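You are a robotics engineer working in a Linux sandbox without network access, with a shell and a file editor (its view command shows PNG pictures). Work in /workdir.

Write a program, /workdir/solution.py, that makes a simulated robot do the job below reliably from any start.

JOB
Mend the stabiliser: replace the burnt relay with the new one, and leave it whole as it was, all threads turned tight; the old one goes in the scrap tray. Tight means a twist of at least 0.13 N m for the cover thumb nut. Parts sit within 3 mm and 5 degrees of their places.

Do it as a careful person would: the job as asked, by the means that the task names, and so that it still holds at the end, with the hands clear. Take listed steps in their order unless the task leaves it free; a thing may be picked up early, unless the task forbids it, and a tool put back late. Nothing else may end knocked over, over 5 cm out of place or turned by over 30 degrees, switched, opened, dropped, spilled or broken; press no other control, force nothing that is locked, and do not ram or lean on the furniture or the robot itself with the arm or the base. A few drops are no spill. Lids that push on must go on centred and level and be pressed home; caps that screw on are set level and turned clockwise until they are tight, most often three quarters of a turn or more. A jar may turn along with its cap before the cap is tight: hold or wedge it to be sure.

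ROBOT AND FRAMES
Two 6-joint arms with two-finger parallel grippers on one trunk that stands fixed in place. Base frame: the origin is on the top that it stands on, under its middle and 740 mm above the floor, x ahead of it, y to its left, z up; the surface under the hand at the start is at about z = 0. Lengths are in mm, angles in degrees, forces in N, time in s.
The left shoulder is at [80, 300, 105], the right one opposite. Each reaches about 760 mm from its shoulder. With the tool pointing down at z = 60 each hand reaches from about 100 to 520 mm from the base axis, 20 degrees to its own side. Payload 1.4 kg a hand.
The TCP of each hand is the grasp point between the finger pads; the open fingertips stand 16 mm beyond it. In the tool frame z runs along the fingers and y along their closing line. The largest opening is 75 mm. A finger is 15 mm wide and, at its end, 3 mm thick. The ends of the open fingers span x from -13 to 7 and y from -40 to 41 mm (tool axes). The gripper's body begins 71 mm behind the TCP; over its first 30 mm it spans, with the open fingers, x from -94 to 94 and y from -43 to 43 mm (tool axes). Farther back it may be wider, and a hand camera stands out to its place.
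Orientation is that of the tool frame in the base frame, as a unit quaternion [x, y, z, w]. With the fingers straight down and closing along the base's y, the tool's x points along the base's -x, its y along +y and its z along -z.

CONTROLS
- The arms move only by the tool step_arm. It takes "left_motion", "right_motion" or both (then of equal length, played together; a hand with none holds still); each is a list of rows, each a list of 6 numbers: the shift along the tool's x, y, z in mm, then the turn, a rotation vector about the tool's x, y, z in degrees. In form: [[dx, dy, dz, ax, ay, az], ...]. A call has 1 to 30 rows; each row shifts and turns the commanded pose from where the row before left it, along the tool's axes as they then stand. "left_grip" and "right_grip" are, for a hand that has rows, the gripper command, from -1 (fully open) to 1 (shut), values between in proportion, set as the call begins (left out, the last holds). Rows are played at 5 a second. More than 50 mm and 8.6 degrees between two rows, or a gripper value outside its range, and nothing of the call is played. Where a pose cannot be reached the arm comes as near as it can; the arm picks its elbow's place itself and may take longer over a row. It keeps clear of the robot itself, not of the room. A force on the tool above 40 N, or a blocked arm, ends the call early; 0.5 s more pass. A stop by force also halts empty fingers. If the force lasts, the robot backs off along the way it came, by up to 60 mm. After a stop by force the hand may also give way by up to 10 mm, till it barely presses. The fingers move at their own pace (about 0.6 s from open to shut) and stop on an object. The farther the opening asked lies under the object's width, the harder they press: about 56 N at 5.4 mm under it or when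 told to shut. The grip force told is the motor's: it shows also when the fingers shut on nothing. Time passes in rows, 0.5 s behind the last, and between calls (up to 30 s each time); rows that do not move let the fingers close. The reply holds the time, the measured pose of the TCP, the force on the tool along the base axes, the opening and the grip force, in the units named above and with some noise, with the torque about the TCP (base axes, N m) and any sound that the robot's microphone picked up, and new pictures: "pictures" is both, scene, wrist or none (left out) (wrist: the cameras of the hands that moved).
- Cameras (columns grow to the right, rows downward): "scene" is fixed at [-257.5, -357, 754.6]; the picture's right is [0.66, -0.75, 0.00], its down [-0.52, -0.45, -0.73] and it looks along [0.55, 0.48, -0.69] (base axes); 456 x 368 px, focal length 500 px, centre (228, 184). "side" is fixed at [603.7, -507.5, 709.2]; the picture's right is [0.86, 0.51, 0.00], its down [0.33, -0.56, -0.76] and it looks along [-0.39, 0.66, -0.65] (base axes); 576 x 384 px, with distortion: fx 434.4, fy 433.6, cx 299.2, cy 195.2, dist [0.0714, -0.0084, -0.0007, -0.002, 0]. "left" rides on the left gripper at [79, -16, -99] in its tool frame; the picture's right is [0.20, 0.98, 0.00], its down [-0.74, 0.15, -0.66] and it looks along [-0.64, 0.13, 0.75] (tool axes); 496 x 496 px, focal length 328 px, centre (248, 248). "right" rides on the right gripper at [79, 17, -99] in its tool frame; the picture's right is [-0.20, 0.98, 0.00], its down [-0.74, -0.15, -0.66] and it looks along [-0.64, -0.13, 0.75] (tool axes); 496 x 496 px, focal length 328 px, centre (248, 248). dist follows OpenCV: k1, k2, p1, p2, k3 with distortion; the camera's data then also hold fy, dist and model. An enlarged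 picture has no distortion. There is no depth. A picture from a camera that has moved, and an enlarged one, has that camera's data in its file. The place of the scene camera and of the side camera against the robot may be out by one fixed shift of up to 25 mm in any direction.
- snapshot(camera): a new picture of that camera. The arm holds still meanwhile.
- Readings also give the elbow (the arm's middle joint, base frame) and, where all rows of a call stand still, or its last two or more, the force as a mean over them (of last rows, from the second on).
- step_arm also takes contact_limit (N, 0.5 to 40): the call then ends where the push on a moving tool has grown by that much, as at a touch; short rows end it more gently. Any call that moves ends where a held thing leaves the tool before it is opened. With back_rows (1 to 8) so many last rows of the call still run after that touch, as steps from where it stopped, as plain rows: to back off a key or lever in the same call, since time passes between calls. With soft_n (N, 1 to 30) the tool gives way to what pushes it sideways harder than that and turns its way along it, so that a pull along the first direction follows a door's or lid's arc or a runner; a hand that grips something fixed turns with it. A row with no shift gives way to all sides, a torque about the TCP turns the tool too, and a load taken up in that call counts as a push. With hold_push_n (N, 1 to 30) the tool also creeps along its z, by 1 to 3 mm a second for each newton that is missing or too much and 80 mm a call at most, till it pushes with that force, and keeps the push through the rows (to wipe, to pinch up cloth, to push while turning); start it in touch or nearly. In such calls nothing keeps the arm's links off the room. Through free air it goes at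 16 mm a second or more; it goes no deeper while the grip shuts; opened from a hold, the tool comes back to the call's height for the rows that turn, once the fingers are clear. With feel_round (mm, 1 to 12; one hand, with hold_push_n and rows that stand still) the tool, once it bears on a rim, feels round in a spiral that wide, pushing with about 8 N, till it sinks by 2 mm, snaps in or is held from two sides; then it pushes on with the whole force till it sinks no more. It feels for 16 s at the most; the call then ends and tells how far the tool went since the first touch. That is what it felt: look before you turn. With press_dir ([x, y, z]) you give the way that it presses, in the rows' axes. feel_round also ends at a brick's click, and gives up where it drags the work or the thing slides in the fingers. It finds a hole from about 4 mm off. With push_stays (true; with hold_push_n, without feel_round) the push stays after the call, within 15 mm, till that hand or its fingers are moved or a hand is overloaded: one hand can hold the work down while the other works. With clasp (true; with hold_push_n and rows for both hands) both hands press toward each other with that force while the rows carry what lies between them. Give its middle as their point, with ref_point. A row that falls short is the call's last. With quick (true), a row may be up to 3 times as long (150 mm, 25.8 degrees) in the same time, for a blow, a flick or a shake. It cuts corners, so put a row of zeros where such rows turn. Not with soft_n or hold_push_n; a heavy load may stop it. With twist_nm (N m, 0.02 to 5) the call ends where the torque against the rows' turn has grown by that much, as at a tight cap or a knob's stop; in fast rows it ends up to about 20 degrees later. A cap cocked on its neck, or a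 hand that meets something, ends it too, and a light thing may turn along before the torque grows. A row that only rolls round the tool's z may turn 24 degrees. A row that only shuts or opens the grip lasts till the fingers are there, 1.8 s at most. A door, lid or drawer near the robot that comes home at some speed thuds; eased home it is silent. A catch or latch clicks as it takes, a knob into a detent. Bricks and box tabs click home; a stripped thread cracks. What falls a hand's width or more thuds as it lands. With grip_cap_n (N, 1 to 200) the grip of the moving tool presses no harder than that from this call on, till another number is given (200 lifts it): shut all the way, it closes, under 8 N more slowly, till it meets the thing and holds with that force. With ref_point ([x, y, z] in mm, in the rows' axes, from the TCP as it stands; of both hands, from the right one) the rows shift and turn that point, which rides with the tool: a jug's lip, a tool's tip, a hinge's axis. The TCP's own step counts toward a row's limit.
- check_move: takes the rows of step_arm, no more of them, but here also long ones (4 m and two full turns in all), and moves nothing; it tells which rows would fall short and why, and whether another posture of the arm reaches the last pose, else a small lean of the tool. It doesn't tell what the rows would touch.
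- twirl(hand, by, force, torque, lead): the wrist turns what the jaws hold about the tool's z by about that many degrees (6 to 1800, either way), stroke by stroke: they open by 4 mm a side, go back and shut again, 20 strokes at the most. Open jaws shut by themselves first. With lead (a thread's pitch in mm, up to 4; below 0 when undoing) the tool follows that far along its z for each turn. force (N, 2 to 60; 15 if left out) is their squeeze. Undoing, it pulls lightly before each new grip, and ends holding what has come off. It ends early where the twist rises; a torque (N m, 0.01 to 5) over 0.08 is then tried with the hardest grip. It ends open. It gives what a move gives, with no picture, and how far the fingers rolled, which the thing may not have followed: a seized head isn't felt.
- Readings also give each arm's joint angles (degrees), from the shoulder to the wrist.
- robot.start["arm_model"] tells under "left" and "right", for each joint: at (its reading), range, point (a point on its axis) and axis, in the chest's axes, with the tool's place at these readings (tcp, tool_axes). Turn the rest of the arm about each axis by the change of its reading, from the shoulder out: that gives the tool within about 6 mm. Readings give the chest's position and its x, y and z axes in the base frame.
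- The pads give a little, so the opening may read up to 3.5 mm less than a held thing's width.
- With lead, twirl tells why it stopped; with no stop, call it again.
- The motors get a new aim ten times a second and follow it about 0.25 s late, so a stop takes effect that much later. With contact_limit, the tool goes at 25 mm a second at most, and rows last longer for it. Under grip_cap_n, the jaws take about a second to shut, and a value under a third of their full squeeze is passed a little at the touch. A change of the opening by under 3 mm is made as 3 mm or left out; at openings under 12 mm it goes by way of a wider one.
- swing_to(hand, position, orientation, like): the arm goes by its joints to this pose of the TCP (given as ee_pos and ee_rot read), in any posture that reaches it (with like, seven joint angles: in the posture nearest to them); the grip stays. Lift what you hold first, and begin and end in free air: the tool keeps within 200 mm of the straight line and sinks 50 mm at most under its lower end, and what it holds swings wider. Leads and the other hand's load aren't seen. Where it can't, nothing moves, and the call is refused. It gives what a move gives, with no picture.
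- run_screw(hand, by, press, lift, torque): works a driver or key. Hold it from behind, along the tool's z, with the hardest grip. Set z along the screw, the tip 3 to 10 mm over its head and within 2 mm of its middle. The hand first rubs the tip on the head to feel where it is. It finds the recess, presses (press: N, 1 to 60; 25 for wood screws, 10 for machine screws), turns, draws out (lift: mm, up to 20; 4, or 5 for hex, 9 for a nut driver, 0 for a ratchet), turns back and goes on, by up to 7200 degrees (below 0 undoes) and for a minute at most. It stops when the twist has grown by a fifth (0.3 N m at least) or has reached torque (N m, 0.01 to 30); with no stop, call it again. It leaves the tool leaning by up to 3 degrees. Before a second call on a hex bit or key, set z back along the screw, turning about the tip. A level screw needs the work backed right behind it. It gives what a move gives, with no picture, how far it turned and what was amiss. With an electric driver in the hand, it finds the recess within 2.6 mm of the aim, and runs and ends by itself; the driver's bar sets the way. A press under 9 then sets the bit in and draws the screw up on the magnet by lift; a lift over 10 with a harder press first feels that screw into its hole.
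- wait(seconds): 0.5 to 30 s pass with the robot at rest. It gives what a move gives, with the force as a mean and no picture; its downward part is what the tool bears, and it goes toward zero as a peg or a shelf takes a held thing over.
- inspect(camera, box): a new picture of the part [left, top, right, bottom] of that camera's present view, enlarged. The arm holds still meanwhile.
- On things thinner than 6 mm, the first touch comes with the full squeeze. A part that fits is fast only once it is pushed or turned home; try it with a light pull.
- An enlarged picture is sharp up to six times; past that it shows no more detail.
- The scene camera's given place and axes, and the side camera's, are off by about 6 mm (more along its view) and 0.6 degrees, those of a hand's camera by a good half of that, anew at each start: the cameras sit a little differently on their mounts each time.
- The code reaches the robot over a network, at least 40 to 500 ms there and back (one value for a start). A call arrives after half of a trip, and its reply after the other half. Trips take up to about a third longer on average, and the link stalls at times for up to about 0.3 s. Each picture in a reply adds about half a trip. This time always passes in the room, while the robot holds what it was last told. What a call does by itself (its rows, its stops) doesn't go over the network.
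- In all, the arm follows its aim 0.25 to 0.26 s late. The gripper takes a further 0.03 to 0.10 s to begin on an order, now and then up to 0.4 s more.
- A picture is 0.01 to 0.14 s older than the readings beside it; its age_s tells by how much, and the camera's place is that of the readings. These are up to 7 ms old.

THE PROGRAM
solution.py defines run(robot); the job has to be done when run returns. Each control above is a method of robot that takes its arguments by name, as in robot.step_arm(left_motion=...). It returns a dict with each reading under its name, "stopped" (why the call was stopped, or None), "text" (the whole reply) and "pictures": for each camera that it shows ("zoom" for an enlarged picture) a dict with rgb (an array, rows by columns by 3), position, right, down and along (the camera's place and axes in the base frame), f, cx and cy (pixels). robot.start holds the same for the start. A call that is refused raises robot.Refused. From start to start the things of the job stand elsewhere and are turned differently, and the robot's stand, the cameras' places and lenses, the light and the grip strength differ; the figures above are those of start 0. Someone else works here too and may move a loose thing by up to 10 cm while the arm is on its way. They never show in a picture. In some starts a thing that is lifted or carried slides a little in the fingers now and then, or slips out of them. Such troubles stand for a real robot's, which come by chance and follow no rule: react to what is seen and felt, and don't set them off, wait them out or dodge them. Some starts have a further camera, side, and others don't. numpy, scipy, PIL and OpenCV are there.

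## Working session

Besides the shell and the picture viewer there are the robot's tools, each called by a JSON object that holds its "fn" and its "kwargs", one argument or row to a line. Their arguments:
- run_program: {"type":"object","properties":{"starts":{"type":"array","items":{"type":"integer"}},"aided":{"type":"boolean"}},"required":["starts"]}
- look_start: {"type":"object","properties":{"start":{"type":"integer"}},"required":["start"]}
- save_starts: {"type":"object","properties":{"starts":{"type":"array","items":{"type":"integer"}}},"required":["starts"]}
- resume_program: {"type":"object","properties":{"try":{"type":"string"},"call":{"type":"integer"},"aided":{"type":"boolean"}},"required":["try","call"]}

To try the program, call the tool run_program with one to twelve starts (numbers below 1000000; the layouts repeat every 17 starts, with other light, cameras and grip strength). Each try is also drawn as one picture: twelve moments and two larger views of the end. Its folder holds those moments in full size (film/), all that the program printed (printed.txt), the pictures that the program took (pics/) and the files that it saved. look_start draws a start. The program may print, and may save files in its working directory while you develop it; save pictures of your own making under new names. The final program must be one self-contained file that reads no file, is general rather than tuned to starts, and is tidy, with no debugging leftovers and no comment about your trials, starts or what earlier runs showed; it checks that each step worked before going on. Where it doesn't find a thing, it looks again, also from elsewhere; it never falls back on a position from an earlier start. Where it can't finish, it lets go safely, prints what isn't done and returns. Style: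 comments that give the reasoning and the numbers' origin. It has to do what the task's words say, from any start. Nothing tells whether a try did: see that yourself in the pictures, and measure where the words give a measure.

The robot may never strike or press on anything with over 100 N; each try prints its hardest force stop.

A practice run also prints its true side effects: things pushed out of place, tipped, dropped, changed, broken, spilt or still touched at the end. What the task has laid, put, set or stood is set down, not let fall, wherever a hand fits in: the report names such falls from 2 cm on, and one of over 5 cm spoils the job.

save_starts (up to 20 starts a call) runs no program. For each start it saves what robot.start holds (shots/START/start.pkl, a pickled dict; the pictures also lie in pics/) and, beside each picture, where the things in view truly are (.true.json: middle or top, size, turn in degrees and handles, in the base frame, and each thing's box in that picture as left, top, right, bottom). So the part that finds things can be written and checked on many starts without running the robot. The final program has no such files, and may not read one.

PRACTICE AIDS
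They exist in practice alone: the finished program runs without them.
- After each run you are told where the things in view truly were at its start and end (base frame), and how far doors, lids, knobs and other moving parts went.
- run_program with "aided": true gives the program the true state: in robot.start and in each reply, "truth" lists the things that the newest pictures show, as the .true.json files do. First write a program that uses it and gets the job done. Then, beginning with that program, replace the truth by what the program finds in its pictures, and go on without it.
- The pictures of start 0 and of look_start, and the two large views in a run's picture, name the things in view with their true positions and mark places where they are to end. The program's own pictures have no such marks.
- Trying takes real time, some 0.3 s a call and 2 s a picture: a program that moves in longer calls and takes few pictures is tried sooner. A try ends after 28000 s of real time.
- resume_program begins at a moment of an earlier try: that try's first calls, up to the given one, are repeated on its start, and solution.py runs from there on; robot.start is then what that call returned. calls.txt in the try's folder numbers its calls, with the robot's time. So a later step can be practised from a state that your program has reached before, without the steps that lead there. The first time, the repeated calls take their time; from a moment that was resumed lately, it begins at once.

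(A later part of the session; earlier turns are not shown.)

```bash
cd /workdir && wc -l src/*.py && cat sm.sh && cat src/h_hands.py
```

```text
   103 src/a_geom.py
   256 src/b_vision.py
   219 src/c_shapes.py
    69 src/d_chain.py
   101 src/e_room.py
   460 src/f_arm.py
   381 src/g_eyes.py
   331 src/h_hands.py
   393 src/k_job.py
   146 src/z_dbg.py
  2459 total
#!/bin/bash
# sm.sh run start : short log
grep -v '^   \[' runs/$1_start$2/log.txt | grep -v 'stroke\|lower\|bear\|File\|\^\^\|^    \|leaflet\|^  S ' | cut -c1-${3:-170}


# ---------------------------------------------------------------- handling

def relay_grasps():
    """A relay is taken by either pair of faces, from its top or at any slant. Best is a grasp whose
    TCP is 5 mm short of the axis, 29 mm up the case: the fingertips then stay off the table when it
    lies. The others are for cramped places, and cost a fee; all have 7 mm of the case at least."""
    kinds = np.array([(29, 5, 0), (16, 5, 2), (26, 13, 2), (26, 22, 4), (40, 22, 6), (10, 22, 6)], float)
    yaw, slant, kind = grid(range(0, 360, 90), range(-180, 180, 10), range(len(kinds)))
    height, short, fee = kinds[kind.astype(int)].T
    grasps = tool_pose(vector(z=height), yaw, slant) @ shift(z=-short)
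    firm = (fee < 6) | (abs(place(grasps @ shift(z=16))[:, 2] - RELAY_TOP / 2) < RELAY_TOP / 2 - 7)
    return grasps[firm], fee[firm]


def nut_grasps():
    """A nut is taken across its rim, best with the fingertips 3 mm over its underside. One that has
    fallen over is taken at a slant, if need be by the very tips or their corners."""
    slant, kind = grid(range(-180, 180, 5), range(4))
    across, short, fee = np.array([(0, 10.5, 0), (0, 13.5, 1), (3, 15, 2), (-3, 15, 2)])[kind.astype(int)].T
    return tool_pose(8.5 * EZ, 0, slant) @ shift(across, 0, -short), fee


# Grasps are poses of the tool in the thing's own axes. The wrist can't point straight down at the
# height to which the cover has to be lifted, so its handle is taken at a slant.
GRASPS = {"cover": (tool_pose(146 * EZ, *grid((-90, 90), range(0, 51, 5))), 0),
          **dict.fromkeys(NUTS, nut_grasps()),
          **dict.fromkeys(("new relay", "burnt relay"), relay_grasps())}
# Heights of a part over its place: where it is clear of everything, where it first meets what it
# fits into, and below which it must have gone in, even if the arm's gears yield by 3 mm.
HEIGHTS = {"cover": (125, 27, 3), **dict.fromkeys(NUTS, (32, 11, 8)),
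           **dict.fromkeys(("new relay", "burnt relay"), (50, 14, 6.5))}
# How hard a part is pushed into each thing: pins need up to 10 N, and the holder is light.
PUSH = {"chassis": 12, "cover": 5, "holder": 4}
# A part goes in from about 1.2 mm off, and the aim may err by 3. So where it doesn't go in, it is
# aimed again, and then on two rings around that aim, from side to side.
SEARCH = np.vstack([np.zeros((2, 3)), 1.6 * bearing(np.arange(6) * 180 + np.arange(6) // 2 * 60),
                    3.1 * bearing(np.arange(12) * 150)])


class Hands(Eyes):
    """Picks things up, sets them down and puts them into each other."""

    def hold(self, arm, name, grasp):
        arm.held, arm.grasp = name, grasp
        arm.load = carry_balls(inv(grasp), balls_of(BOXES[name], 25 if name == "cover" else 8))
        self.room.take(name)
        self.carried.add(name)

    def let_go(self, arm):
        name = arm.held
        self.room.put(name, self.home(name) if name in self.fitted else arm.T @ inv(arm.grasp))
        arm.empty()
        arm.rest(3, grip=GRIPS[name][1])

    def check_hold(self, arm):
        """Finds how the thing sits in the fingers now. The pads fix its middle and its faces, but
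        it can slide and turn between them."""
        name = arm.held
        view = self.close_up(arm, name, arm.T @ inv(arm.grasp), 3)
        A = np.kron(np.eye(2), arm.grasp[:3, :3])
        A[:3, 3:] = np.cross(place(arm.grasp), A[:3, :3].T).T * np.pi / 180
        best = None
        for mm, degrees in (1, 1.2), (4, 7), (12, 20):
            if mm < 12 or best.merit < 0.45:
                spread = A @ np.diag([mm, 0.5, mm, 0.6, degrees, 0.6]) ** 2 @ A.T
                fit = fit_edges([view], SHAPES[name], view.tool @ inv(arm.grasp), spread, mm > 1)
                best = fit if best is None or fit.merit > best.merit + 0.12 else best
        if best.merit > 0.45:
            self.hold(arm, name, inv(best.T) @ view.tool)

    def pick(self, arm, name, grasp):
        """Comes down on the thing, looks at it from there and shuts the jaws on it."""
        self.park(self.other(arm))
        arm.go(arm.nearest(shift(z=40) @ self.room[name] @ grasp), grip=GRIPS[name][1])
        T = self.confirm(arm, name) @ grasp
        arm.move(shift(z=30) @ T, tries=1)
        arm.move(shift(z=13) @ T, tries=1)
        if arm.lower(T, 1.5, 6) > 4:
            raise Lost(name, "was in the fingers' way")
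        T = self.confirm(arm, name, 1.0, 1.0) @ grasp
        arm.rest(3, grip=0, grip_cap_n=200)
        if abs(arm.opening - GRIPS[name][0]) > 3:
            raise Lost(name, f"isn't between the jaws, which read {arm.opening:.0f} mm")
        # The jaws have centred it and squared it up.
        self.hold(arm, name, grasp @ screw(unscrew(inv(T) @ arm.T) * [1, 0, 1, 0, 1, 0]))

    def lift(self, arm, by=40.0):
        """Straight up. With a load it goes in stages, each of which steers it back over its place."""
        start = arm.T
        for z in [z for z in (8, 16, 26, 40, 60, 90) if z < by - 5 and arm.held] + [by]:
            arm.move(shift(z=z) @ start, tries=1, mm=10)
            # The first stage may go into winding the joints up. No part weighs as much as 10 N.
            if arm.held and z > 8 and arm.force[2] < -10 and arm.T[2, 3] < start[2, 3] + z / 4:
                name = arm.held
                arm.lean(-z * EZ)
                self.let_go(arm)
                raise Lost(name, "is caught on something")

    def carry_over(self, arm, goal, height):
        self.park(self.other(arm))
        arm.go(arm.nearest(shift(z=height) @ goal @ arm.grasp), 0.7)
        self.check_hold(arm)

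    def set_down(self, arm, goal):
        """Lowers what the hand holds to the pose goal until it rests, and lets go."""
        name = arm.held
        self.carry_over(arm, goal, 40)
        arm.move(shift(z=12) @ goal @ arm.grasp, tries=1)
        if arm.lower(goal @ arm.grasp, -5, 4, 3) > 8:
            raise Stuck(f"something is in the way of the {name}")
        self.let_go(arm)
        self.room.put(name, settled(name, goal, self.room[name]))
        self.lift(arm)

    def insert(self, arm, base, local):
        """Lowers what the hand holds into its place local on the thing base, and returns that
        pose as the hand's camera sees it."""
        name = arm.held
        clear, rim, inside = HEIGHTS[name]
        self.carry_over(arm, self.room[base] @ local, clear)
        goal = self.confirm(arm, base) @ local
        for k, offset in enumerate(SEARCH):
            arm.move(shift(z=rim + 14) @ pose(offset) @ goal @ arm.grasp, mm=10)
            self.check_hold(arm)
            goal = self.confirm(arm, base, *(3, 3) if k else (1, 1)) @ local
            if arm.lower(pose(offset) @ goal @ arm.grasp, inside, PUSH[base], rim) <= inside:
                return goal
        raise Stuck(f"the {name} doesn't go in")

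    # -- choosing grasps and places

    def costs(self, arm, name, places, grasps):
        """What speaks against each grasp of the thing at each of these places."""
        tools = places[:, None] @ grasps
        usable = abs(tools[..., 2, 1]) < (0.3 if "relay" in name else 0.55)
        usable &= tools[..., 2, 2] < (-0.6 if name in NUTS else -0.3)
        cost = np.full(usable.shape, np.inf)
        cost[usable] = arm.cost(tools[usable], GRIPS[name][1], (name,))
        # Nothing may stand between the thing and the open fingers either, as a stud might.
        usable = np.isfinite(cost)
        shut = carry_balls(tools[usable], arm.hand(GRIPS[name][0] + 3))
        cost[usable] += np.where(self.room.gap(shut, (name, "table")) > 0, 0, np.inf)
        return cost

    def rests(self, name, step):
        """Free places on the table for the thing, and how much each is in the way of other work.
        The cover has few places to go to, so the other things leave one of them free."""
        stance = stances(name)[0]
        radius = norm(carry(stance, corners(*BOXES[name][0]))[:, :2], axis=1).max()
        x, y = grid(np.arange(100, 501, step), np.arange(-500, 501, step))
        space = self.room.gap(np.c_[x, y, np.full((len(x), 2), (20, radius))][:, None], (name, "table"))
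        if name != "cover" and "cover" in self.fitted:
            space = np.minimum(space, norm(vector(x, y) - self.spared, axis=1) - radius - size("cover"))
        free = space > 25
        places = shift(x[free], y[free])[:, None] @ spin(z=np.arange(0, 360, 20)) @ stance
        return places.reshape(-1, 4, 4), np.repeat(np.maximum(size(name) / 2 + 75 - space[free], 0) / 25, 18)

    def put_aside(self, arm):
        """Sets what the hand holds on the table, or the new relay in its holder."""
        name = arm.held
        rests, cramped = self.rests(name, 50)
        ways, falls, ends = layings(name)
        places = (rests[:, None] @ ways).reshape(-1, 4, 4)
        cost = np.add.outer(cramped, falls / 4 + 10 * (ends > 0)).ravel()
        if name == "new relay":
            places, cost = np.concatenate([places, self.stands()]), np.r_[cost, np.full(24, -1)]
        cost += self.costs(arm, name, places, arm.grasp[None])[:, 0]
        cost += norm(arm.solve(places @ arm.grasp)[0] - arm.q, axis=1) / 100
        if not np.isfinite(cost.min()):
            raise Stuck(f"there is no place for the {name}")
        self.leave(arm, places[cost.argmin()])

    def leave(self, arm, goal):
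        """Leaves what the hand holds at that pose, and sees how it has come to rest."""
        name = arm.held
        if name == "new relay" and goal[2, 2] > 0.99:
            self.stand_up(arm, inv(self.room["holder"]) @ goal)
        else:
            self.set_down(arm, goal)
        if "relay" in name or goal[2, 2] < 0.99:
            self.examine(name, arm)
        else:
            self.confirm(arm, name)

    def cost_table(self, name, places, wanted):
        """The costs by place, arm and grasp, for the grasps that are wanted of each arm."""
        cost = np.full((len(places),) + wanted.shape, np.inf)
        for k, arm in enumerate(self.arms):
            cost[:, k, wanted[k]] = self.costs(arm, name, places, GRASPS[name][0][wanted[k]])
        return cost

    def next_move(self, name, toll):
        """The arm and grasp that the thing is to be taken with, and where it then has to be set
        down to be taken anew (None if it needn't). toll(arm, grasps) tells what speaks against
        holding it so in the end. The plan is made backward from there: the new relay may be stood
        in its holder, twice if need be, and before that anything may be turned on the table. There
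        a hand turns a thing by 80 degrees at most, so a nut on its head goes by way of its rim."""
        grasps, fees = GRASPS[name]
        ahead = np.array([toll(arm, grasps) for arm in self.arms]) + fees
        every = np.ones(ahead.shape, bool)
        alike = self.room[name] @ spin(z=np.arange(0, 360, 10 if name in NUTS else 360))
        takes = self.cost_table(name, alike, every)
        here, stops = takes.min(0), np.zeros(ahead.shape + (4, 4))

        def stop_at(places, cost, wanted):
            through = self.cost_table(name, places, wanted) + fees + cost[:, None, None] + 3
            better = through.min(0, initial=np.inf) < ahead
            if better.any():
                stops[better], ahead[better] = places[through.argmin(0)[better]], through.min(0)[better]

        def onward(places):
            return (self.cost_table(name, places, np.isfinite(ahead)) + ahead).min((1, 2))

        if name == "new relay":
            # Its key is read while it stands in the holder, so it has to have been there.
            for unread in self.room[name][2, 2] < 0.99, False:
                if unread or (here + ahead).min() > 15:
                    cost = onward(self.stands())
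                    ahead += np.inf if unread else 0
                    stop_at(self.stands(), cost, every)
        (rests, cramped), (ways, falls, ends) = self.rests(name, 100), layings(name)
        detour = cramped / 2 + norm(place(rests) - place(self.room[name]), axis=1) / 150
        for end in np.unique(ends):
            if (here + ahead).min() > 15:
                rest = onward(rests @ ways[end]) + detour
                good, wanted = np.isfinite(rest), np.isfinite(here) | (end < ends[-1])
                for way, fall in zip(ways[ends == end], falls[ends == end]):
                    if fall < 1 or (here + ahead).min() > 25:
                        stop_at(rests[good] @ way, rest[good] + fall / 4, wanted)
        k, g = np.unravel_index((here + ahead).argmin(), here.shape)
        if not np.isfinite(here + ahead)[k, g]:
            raise Lost(name, "lies where no hand can take it")
        self.room.put(name, alike[takes[:, k, g].argmin()])
        return self.arms[k], grasps[g], stops[k, g] if stops[k, g].any() else None

    def hindrance(self, name, places):
        """What speaks against the best grasp of the thing at each of these places."""
        grasps, fees = GRASPS[name]
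        return np.min([self.costs(arm, name, places, grasps) + fees for arm in self.arms], (0, 2))

    def pushes(self, name):
        """Ways to push a lying relay over the table, by its top or its sides: their cost, the arm,
        the hand's pose with the fingertips 17 mm behind that face, and the relay's shift."""
        T = self.room[name]
        axis, side, balls = unit(T[:3, 2] * [1, 1, 0]), unit(np.cross(T[:3, 2], EZ)), balls_of(BOXES[name], 8)
        for back, half in (axis, RELAY_TOP / 2), (side, 17.5), (-side, 17.5):
            tip = middle(name, T) + (half + 17) * back - 5 * EZ
            tools = tool_pose(tip, *grid(range(0, 360, 15), range(0, 41, 8), range(-180, 180, 15))) @ shift(z=-16)
            # The fingertips' front or either side has to lie square to the face.
            tools = tools[abs(wrap(heading(tools[:, :3, 1]) - heading(back), 90)) < 12]
            starts = [arm.cost(tools, 0) for arm in self.arms]
            for way in bearing(heading(-back) + np.array([0, 12, -12])):
                for run in range(15, 121, 15):
                    end = pose(run * way) @ T
                    inland = 60 < end[0, 3] < 560 and abs(end[1, 3]) < 560
                    if not inland or self.room.gap(carry_balls(end, balls), (name, "table")) < -3:
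                        break
                    there = self.hindrance(name, end[None])[0] + run / 100
                    for arm, start in zip(self.arms, starts):
                        for k in np.argsort(start)[:min(10, np.isfinite(start).sum())] if there < 9 else ():
                            along = pose(np.outer(np.linspace(0, run + 12, 5), way)) @ tools[k]
                            yield there + start[k] + arm.cost(along, 0, (name,)).max(), arm, tools[k], run * way

    def push_free(self, name):
        """Where a relay lies too cramped to be taken well, shut fingers push it into the open."""
        T = self.room[name]
        if "relay" not in name or abs(T[2, 2]) > 0.1 or middle(name, T)[2] > 20:
            return
        now = self.hindrance(name, T[None])[0]
        cost, *plan = min(self.pushes(name) if now > 9 else (), key=lambda plan: plan[0], default=(np.inf,))
        if cost >= now + 3:
            return
        arm, tool, way = plan
        self.park(self.other(arm))
        arm.go(arm.nearest(shift(z=40) @ tool), grip=0)
        tool = self.confirm(arm, name) @ inv(T) @ tool
        arm.move(shift(z=30) @ tool, tries=1)
        if arm.lower(tool, 1.5, 6) > 4:
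            raise Lost(name, "was in the fingers' way")
        arm.move(pose(way + 12 * unit(way)) @ tool, tries=2, mm=8)
        self.put(name, pose(way) @ self.room[name])
        arm.move(pose(way) @ tool, tries=1)
        self.lift(arm)
        self.study(name, arm)

    def fetch(self, name, toll):
        """Returns the arm that holds the thing, free of everything, in a grasp that toll allows."""
        for _ in range(6):
            self.push_free(name)
            arm, grasp, stop = self.next_move(name, toll)
            self.pick(arm, name, grasp)
            self.fitted.discard(name)
            within = self.room.gap(arm.bulk_now()[4], ("table", "holder")) < 0
            self.lift(arm, max(40, within * HEIGHTS[name][0]))
            if stop is None:
                return arm
            self.leave(arm, stop)
        raise Stuck(f"the {name} can't be got into the right grasp")

    def empty_hands(self):
        for arm in self.arms:
            if arm.held:
                self.put_aside(arm)

    def examine(self, name, first=None):
        if name == "new relay" and self.room[name][2, 2] > 0.99:
            self.read_key(name, first)
        else:
            self.study(name, first)

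    def stand_up(self, arm, local):
        name, goal = arm.held, self.insert(arm, "holder", local)
        arm.lower(goal @ arm.grasp, -3, 4, 3)
        self.let_go(arm)
        self.room.put(name, settled(name, self.room["holder"] @ local, self.room[name]))
        self.lift(arm)

    def retreat(self):
        """Takes the hands out of the work and parks them. They keep what they have lifted."""
        for arm in sorted(self.arms, key=lambda arm: not arm.held):
            arm.ease()
            if arm.held in self.fitted:
                self.let_go(arm)
            elif not arm.held and arm.opening > 3:
                arm.rest(3, grip=max(arm.opening + 10, 38))
        for arm in self.arms:
            if arm.gap(arm.q) < 20:
                self.lift(arm, HEIGHTS[arm.held][0] if arm.held else 40)
        self.park_both(self.arms[0])
```

```bash
cd /workdir && cat src/k_job.py
```

```text
# ----------------------------------------------------------------- the job

class Job(Hands):
    """Each step can be begun again after retreat(), whatever came of the attempt before."""

    # -- the thumb nuts

    def on_nut(self, arm, centre, roll):
        """The hand's pose on a nut. Far out, it leans a little so that joint 4 stays off its stop
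        through a whole stroke; the joint gains 4 degrees from 3 of lean."""
        most = arm.solve(arm.facing(centre, 0, np.arange(-120, 121, 20)))[0][:, 3].max()
        return arm.facing(centre, 0.75 * max(most + 1.5 - arm.high[3], 0), roll)

    def nut_rolls(self, arm, name):
        """The widest range through which this hand can roll on the nut."""
        rolls = np.arange(-116, 117, 4.0)
        T = self.on_nut(arm, place(self.home(name)) + 20 * EZ, rolls)
        q, slack = arm.solve(T)
        free = (arm.gap(q, GRIPS[name][1], ("cover", "chassis", *NUTS, "arms")) > 8) & (slack > 0)
        runs, n = ndimage.label(free & (between(T[:, :3, 2], -EZ) < 6) & (abs(q[:, 5]) < arm.high[5] - 5))
        best = max((rolls[runs == k + 1] for k in range(n)), key=len, default=[0])
        return best[0], best[-1]

    def nut_toll(self, arm, name):
        """What speaks against turning the nut with this hand: short strokes and a lean."""
        (low, high), centre = self.nut_rolls(arm, name), place(self.home(name)) + 20 * EZ
        lean = between(self.on_nut(arm, centre, 0)[:3, 2], -EZ)
        return (224 - high + low) / 40 + norm(centre - arm.base) / 200 + 2 * lean if high - low > 60 else np.inf

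    def stroke(self, arm, name, centre, start, end, squeeze=200, **options):
        """Takes the nut anew with the hand rolled to start, and turns it to end. A plain roll by the
        readings would carry the fingers up to 8 mm off the stud, so it is made of true poses."""
        def rolls(a, b):
            return self.on_nut(arm, centre, np.linspace(a, b, int(abs(b - a) // 23.5) + 2))

        # The robot may cut a sweep short where the nut has held the wrist off its command.
        for _ in range(3):
            arm.sweep(rolls(arm.rolled(), start), GRIPS[name][1])
            if abs(arm.rolled() - start) < 30:
                break
        arm.move(self.on_nut(arm, centre, start), tol=1.2, tries=2)
        stopped = arm.sweep(rolls(start, end), 0, grip_cap_n=squeeze, **options)
        if abs(arm.opening - GRIPS[name][0]) > 3:
            arm.rest(2, grip=GRIPS[name][1])
            self.confirm(arm, "cover")
            self.fitted.discard(name)
            raise Lost(name, "isn't on its stud")
        return stopped

    def undo(self, name):
        """The thread has a pitch of 1 mm and is about six turns long."""
        if name not in self.fitted:
            return self.clear_away(name)
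        arm = min(self.arms, key=lambda arm: self.nut_toll(arm, name))
        if not np.isfinite(self.nut_toll(arm, name)):
            raise Stuck(f"no hand can turn the {name}")
        low, high = self.nut_rolls(arm, name)
        roll, centre = np.clip(0, low, high), place(self.home(name)) + 20 * EZ
        self.spare_a_place()
        self.park(self.other(arm))
        arm.go(arm.nearest(self.on_nut(arm, centre + 28 * EZ, roll)), grip=GRIPS[name][1])
        for height in (22, 0):
            centre = carry(self.confirm(arm, "cover", 2, 1), STUDS[NUTS.index(name)] + (COVER_TOP + 20) * EZ)
            arm.move(self.on_nut(arm, centre + height * EZ, roll), tries=2)
        for turns in np.arange(0, 9, (high - low) / 360):
            self.stroke(arm, name, centre + min(turns, 6) * EZ, high, low)
            if turns > 4.5:
                # A nut that is still on its thread holds the hand back from a pull of 14 mm.
                before = arm.T
                arm.lean(14 * EZ)
                if arm.T[2, 3] > before[2, 3] + 4:
                    self.fitted.discard(name)
                    self.hold(arm, name, tool_pose(20 * EZ, 0))
                    self.lift(arm, 16)
                    return self.put_aside(arm)
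                arm.lean(-14 * EZ)
        raise Stuck(f"the {name} doesn't come off")

    def clear_away(self, name):
        """Sets a thing on the table if it has fallen on something else."""
        if middle(name, self.room[name])[2] > size(name) + 10:
            self.put_aside(self.fetch(name, lambda arm, grasps: np.zeros(len(grasps))))

    def screw_on(self, name):
        if name in self.fitted:
            self.undo(name)
        straight = norm(place(GRASPS[name][0]) - 19 * EZ, axis=1) < 0.5
        arm = self.fetch(name, lambda arm, _: np.where(straight, self.nut_toll(arm, name), np.inf))
        low, high = self.nut_rolls(arm, name)
        seat = pose(STUDS[NUTS.index(name)] + COVER_TOP * EZ)
        held = arm.facing(place(self.home(name)), 0, np.clip(-40, low, high)) @ inv(arm.grasp)
        goal = self.insert(arm, "cover", seat @ spin(z=heading((inv(self.room["cover"]) @ held)[:3, 0])))
        self.fitted.add(name)
        self.let_go(arm)
        centre, turns, friction = place(goal) + 20 * EZ, 0.0, []
        arm.move(self.on_nut(arm, centre + 5 * EZ, arm.rolled()), tries=2)
        while True:
            if turns > 9:
                raise Stuck(f"the {name} doesn't take its thread")
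            # A grip of 30 N slips at 0.1 to 0.3 N m, which spares the thread if the stop comes late.
            stopped = self.stroke(arm, name, centre + max(4 - turns, 0) * EZ, low, high, 30, twist_nm=0.12)
            turns += max(arm.rolled() - low, 60) / 360
            if not stopped:
                friction.append(arm.torque[2])
            elif turns > 3 and self.tighten(arm, name, centre, np.clip(-60, low, high), np.median(friction)):
                break
        arm.rest(2, grip=GRIPS[name][1])
        self.lift(arm, 30)
        seat = self.confirm(arm, "cover") @ seat
        fit = self.fit(self.close_up(arm, name, seat, 3), name, seat, [0.5, 0.5, 3, 1, 1, 0])
        if fit.merit > 0.5 and fit.T[2, 3] > seat[2, 3] + 2:
            raise Stuck(f"the {name} is tight before it is down")

    def tighten(self, arm, name, centre, roll, friction):
        """Twists by 0.21 N m more than the free nut took, which is 1.6 times what is asked. The
        steps get so short that the wrist's spring can't overshoot that by much."""
        self.stroke(arm, name, centre, roll, roll)
        for _ in range(25):
            missing = friction + 0.21 - arm.torque[2]
            if missing < 0:
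                return True
            arm.lean((0, 0, 0), -np.clip(1 + missing / 0.07, 0, 4) * EZ)
        return False

    # -- the cover

    def cover_toll(self, arm, grasps):
        """The cover catches on the studs unless it stays level all the way up."""
        home = self.home("cover")
        level = arm.solve(shift(z=HEIGHTS["cover"][0]) @ home @ grasps)[1] > 3
        cost = self.costs(arm, "cover", home[None], grasps)[0] + (between(grasps[:, :3, 2], -EZ) / 45) ** 2
        return np.where(level, cost, np.inf)

    def cover_rests(self, arm, grasps):
        """Places on the table, and what speaks against taking the cover off to each in each grasp."""
        places, cramped = self.rests("cover", 50)
        return places, self.costs(arm, "cover", places, grasps) + cramped[:, None] + self.cover_toll(arm, grasps)

    def spare_a_place(self):
        (places, left), (_, right) = (self.cover_rests(arm, GRASPS["cover"][0]) for arm in self.arms)
        if len(places):
            self.spared = place(places[np.minimum(left, right).min(1).argmin()]) * [1, 1, 0]

    def take_cover_off(self):
        """Where it fell on something, it is also moved to a free place."""
        T = self.room["cover"]
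        if T[2, 2] < 0.999 or self.room.gap(carry_balls(T, balls_of([COVER_BOX], 25)), ("cover", "table")) < 0:
            self.put_aside(self.fetch("cover", lambda *hand: self.cover_rests(*hand)[1].min(0, initial=np.inf)))

    def look_inside(self):
        """Closed, the stabiliser looks the same from both sides; now it shows which is which.
        The new relay's key has to face as the burnt one's does."""
        camera, guesses = self.study("chassis"), self.room["chassis"] @ spin(z=np.array([0, 180]))
        view = self.close_up(camera, "chassis", guesses[0], 3)
        same, turned = (self.fit(view, "chassis", T, [2, 2, 0, 0, 0, 1]).merit for T in guesses)
        if turned > same + 0.04:
            self.places.update({name: spin(z=180) @ self.places[name] for name in ("cover", *NUTS)})
            self.put("chassis", guesses[1])
        self.read_key("burnt relay")
        quarters = np.round(heading((inv(self.room["chassis"]) @ self.room["burnt relay"])[:3, 0]) / 90)
        self.places["new relay"] = self.places["burnt relay"] = SEAT @ spin(z=90 * quarters)

    def put_cover_on(self):
        self.take_cover_off()
        # The hand's camera won't see past the cover, so it has its look at the chassis first.
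        self.study("chassis", self.next_move("cover", self.cover_toll)[0])
        arm = self.fetch("cover", self.cover_toll)
        goal = self.insert(arm, "chassis", self.places["cover"])
        self.fitted.add("cover")
        arm.lower(goal @ arm.grasp, -4, 5, 3)
        self.let_go(arm)
        self.lift(arm)
        self.study("cover", arm)

    # -- the relays

    def tray_costs(self, arm, grasps):
        """Poses that leave the burnt relay lying in the middle of the tray's floor, and what speaks
        against each in each grasp."""
        ways, falls, _ = layings("burnt relay")
        T = self.room["tray"] @ shift(z=4) @ spin(z=np.arange(0, 360, 15)[:, None]) @ stances("burnt relay")[0] @ ways
        T = T.reshape(-1, 4, 4)
        return T, self.costs(arm, "burnt relay", T, grasps) + np.tile(falls, 24)[:, None] / 8

    def tray_pose(self, arm):
        poses, cost = self.tray_costs(arm, arm.grasp[None])
        if not np.isfinite(cost.min()):
            raise Stuck(f"the {arm.side} hand doesn't reach into the tray")
        return poses[cost.argmin()]

    def hold_down_pose(self, arm, leap):
        """Where the shut fingers can press on the transformer or on the bare strip before it, clear
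        of the other arm's postures, so that the stabiliser stands the hardest pull. By itself it tips
        over its far end at 2.7 N m and over its back at 1.9 N m."""
        low = np.array([(2, 0, CORE_BOX[1][2], -70, 0, -110), (-52, -65, CHASSIS_BOX[1][2], -70, 0, -110)] * 4000)
        x, y, z, yaw, tilt, roll = (low + rng.uniform(0, 1, low.shape) * [12, 50, 0, 140, 65, 220]).T
        y[1::2] += rng.uniform(0, 50, 4000)
        tip = carry(self.room["chassis"], vector(x, y, z + 8))
        T = tool_pose(tip, heading(tip - arm.base) + yaw, tilt, roll) @ shift(z=-16)
        q = arm.solve(T)[0]
        force = np.minimum(0.85 * arm.strength(q), 24)
        stands = np.minimum((2700 + force * (96 - y)) / (96 - SOCKET[1]), (1900 + force * (64 - x)) / (64 - SOCKET[0]))
        cost = arm.cost(T, 0) + np.maximum(36 - stands, 0) / 3 + (tilt / 60) ** 2
        order = np.argsort(cost)[:np.isfinite(cost).sum()]
        for free in np.array_split(order, 20):
            for read in (False, True):
                others = np.concatenate(self.other(arm).balls(leap, 40, read), -2).reshape(-1, 4)
                if len(free):
                    free = free[ball_gap(np.concatenate(arm.balls(q[free], 0, read), -2), others) > 22]
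            if len(free):
                return cost[free[0]], T[free[0]], force[free[0]]
        return np.inf, None, None

    def socket_toll(self, arm, grasps):
        """A relay is pulled and pushed only in a deep grasp from near its top, by a strong arm."""
        seat, slant = self.home("new relay"), between(grasps[:, :3, 2], -EZ)
        firm = (slant < 42) & (norm(place(grasps) - 33 * EZ, axis=1) < 4.5)
        firm &= arm.solve(shift(z=HEIGHTS["new relay"][0] + 15) @ seat @ grasps)[1] > 0
        name = "burnt relay" if "burnt relay" in self.fitted else "new relay"
        weak = (36 - arm.strength(arm.solve(seat @ grasps)[0])) / 2
        return np.where(firm, self.costs(arm, name, seat[None], grasps)[0] + (slant / 35) ** 2 + weak, np.inf)

    def plan_pull(self):
        """The arm that pulls, its grasp, and the postures through which it leaps: when the relay
        comes free, the arm springs up to its command."""
        seat, grasps, plans = self.home("burnt relay"), GRASPS["burnt relay"][0], []
        for arm in self.arms:
            cost = self.socket_toll(arm, grasps)
            for g in np.argsort(cost)[:min(5, np.isfinite(cost).sum())]:
                q = arm.solve(seat @ grasps[g])[0]
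                leap = np.linspace(q, arm.wound(q, [0, 0, -arm.strength(q), 0, 0, 0]), 4)
                more = self.hold_down_pose(self.other(arm), leap)[0]
                more += min(self.tray_costs(arm, grasps[g, None])[1].min(), 12) / 2
                more += 3 * (arm.slack(leap[-1]) < 0) + 10 * (arm.gap(leap, 40, ("burnt relay", "arms")).min() < 2)
                plans.append((cost[g] + more, arm, grasps[g], leap))
        cost, *plan = min(plans, key=lambda plan: plan[0], default=(np.inf,))
        if not np.isfinite(cost):
            raise Stuck("no hand reaches the burnt relay")
        return plan

    def hold_down(self, arm, leap):
        """Presses the stabiliser down, and returns the force to keep up. Near the robot's own body
        a posture may be refused only under load; then the next best is tried."""
        for _ in range(4):
            _, press, force = self.hold_down_pose(arm, leap)
            if press is None:
                break
            arm.go(arm.nearest(shift(z=25) @ press), grip=0)
            arm.move(shift(z=5) @ press, tries=2)
            arm.lower(press, -15, 3, 5)
            arm.keep_bearing(force, 6)
            if arm.force[2] > force - 5:
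                return force
            arm.shun()
            arm.ease()
            self.lift(arm, 30)
        raise Stuck(f"the {arm.side} hand can't hold the stabiliser down")

    def pull(self):
        """The socket holds the relay with more than the 18 N that tip the stabiliser, so one hand
        holds that down while the other pulls."""
        if "burnt relay" not in self.fitted:
            return
        arm, grasp, leap = self.plan_pull()
        helper = self.other(arm)
        self.pick(arm, "burnt relay", grasp)
        force, start = self.hold_down(helper, leap), arm.T
        for n in range(24):
            helper.keep_bearing(force, 4)
            # The pull grows slowly, so that the leap is no larger than it has to be. At the most
            # that the arm may pull, it rocks the plug as well.
            arm.bear(-36, 7 if arm.force[2] > -10 else 2.5, 0.5 * bearing(90 * n) * (n > 14))
            if arm.T[2, 3] - start[2, 3] > (14 if arm.force[2] > -10 else 20):
                break
        # If it is the whole stabiliser that has risen, the hand sinks back when the pull ends.
        arm.ease()
        risen = arm.T[2, 3] - start[2, 3]
        if risen < 13:
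            raise Stuck("the burnt relay doesn't come out")
        self.fitted.discard("burnt relay")
        helper.ease()
        self.lift(helper, 30)
        arm.move(shift(z=max(risen, HEIGHTS["burnt relay"][0])) @ start, tries=1)
        self.park_both(helper)

    def scrap(self):
        arm = max(self.arms, key=lambda arm: bool(arm.held))
        if not arm.held or self.tray_costs(arm, arm.grasp[None])[1].min() > 15:
            self.empty_hands()
            arm = self.fetch("burnt relay", lambda *hand: self.tray_costs(*hand)[1].min(0))
        self.carry_over(arm, self.tray_pose(arm), 60)
        self.confirm(arm, "tray", 5, 5)
        self.set_down(arm, self.tray_pose(arm))
        self.check_tray(arm)

    def check_tray(self, first=None):
        """The burnt relay is dark where the tray is bright red, and covers a fifth of it."""
        tray = self.room["tray"]
        camera = self.visit(place(tray) + 30 * EZ, (170, 260), (60, 88), skip=("burnt relay",), first=first)
        camera = camera or self.cameras[0]
        points = carry(self.confirm(camera, "tray", 5, 5), vector(*grid(range(-40, 41, 3), range(-50, 51, 3)), 21))
        view = self.close_up(camera, "tray", tray, 5)
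        uv = view.project(points)
        red = view.colour(uv[view.shows(uv)])[:, 0]
        if (red < 0.5 * np.percentile(red, 75)).mean() < 0.1:
            raise Lost("burnt relay", "isn't in the tray")

    def plug(self):
        name = "new relay"
        if name in self.fitted:
            arm = min(self.arms, key=lambda arm: self.socket_toll(arm, GRASPS[name][0]).min())
            self.pick(arm, name, GRASPS[name][0][self.socket_toll(arm, GRASPS[name][0]).argmin()])
            goal = self.confirm(arm, "chassis") @ self.places[name]
        else:
            self.examine(name)
            arm = self.fetch(name, self.socket_toll)
            goal = self.insert(arm, "chassis", self.places[name])
            self.fitted.add(name)
        arm.sounds.clear()
        for _ in range(14):
            if arm.bear(44, 4) or "snap" in arm.sounds:
                break
        arm.ease()
        if "snap" not in arm.sounds:
            self.check_hold(arm)
            height = (arm.T @ inv(arm.grasp))[2, 3] - goal[2, 3]
            if height > HEIGHTS[name][2]:
                # It stands on the socket rather than in it, and would topple if it were let go.
                self.fitted.discard(name)
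            if height > 1.2:
                raise Stuck("the new relay doesn't snap home")
        self.let_go(arm)
        self.lift(arm)
        self.confirm(arm, name, 1, 1)

    # -- the whole

    def steps(self):
        return [("survey the table", self.survey), ("find the parts", self.find_parts),
                *((f"undo the {nut}", lambda nut=nut: self.undo(nut)) for nut in NUTS),
                ("take the cover off", self.take_cover_off), ("look inside", self.look_inside),
                ("pull the burnt relay", self.pull), ("put it in the scrap tray", self.scrap),
                ("plug the new relay in", self.plug), ("put the cover on", self.put_cover_on),
                *((f"tighten the {nut}", lambda nut=nut: self.screw_on(nut)) for nut in NUTS),
                ("clear the hands", self.retreat)]

    def recover(self):
        for arm in self.arms:
            arm.shun()
        self.retreat()
        for name in sorted(self.lost):
            self.find_again(name)
            self.lost.remove(name)
        # The burnt relay can go on to the tray; anything else is taken anew.
        if "burnt relay" in self.room:
            self.empty_hands()

    def attempt(self, step, tries=6):
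        """Whether the step could be done. Whatever stops it, the hands draw back, look for what
        is lost and begin anew."""
        for k in range(tries):
            try:
                if k:
                    self.recover()
                step()
                return True
            except Exception as trouble:
                print(f"Trouble: {trouble}.")
                if isinstance(trouble, Lost) and self.surveyed:
                    self.lost.add(trouble.name)
        return False

    def give_up(self):
        """Sets down what the hands hold; where they find no place for it, on what is under them."""
        self.lost.clear()
        if not self.attempt(lambda: (self.retreat(), self.empty_hands(), self.retreat()), 2):
            for arm in self.arms:
                if arm.held:
                    self.attempt(lambda: (arm.lower(shift(z=-400) @ arm.T, 0, 4, 400), self.let_go(arm)), 1)
            self.attempt(self.retreat, 1)


def run(robot):
    job = Job(robot)
    steps = job.steps()
    for k, (_, step) in enumerate(steps):
        if not job.attempt(step):
            job.give_up()
            print("Not done:", ", ".join(words for words, _ in steps[k:]) + ".")
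            return
    print("Done.")
```

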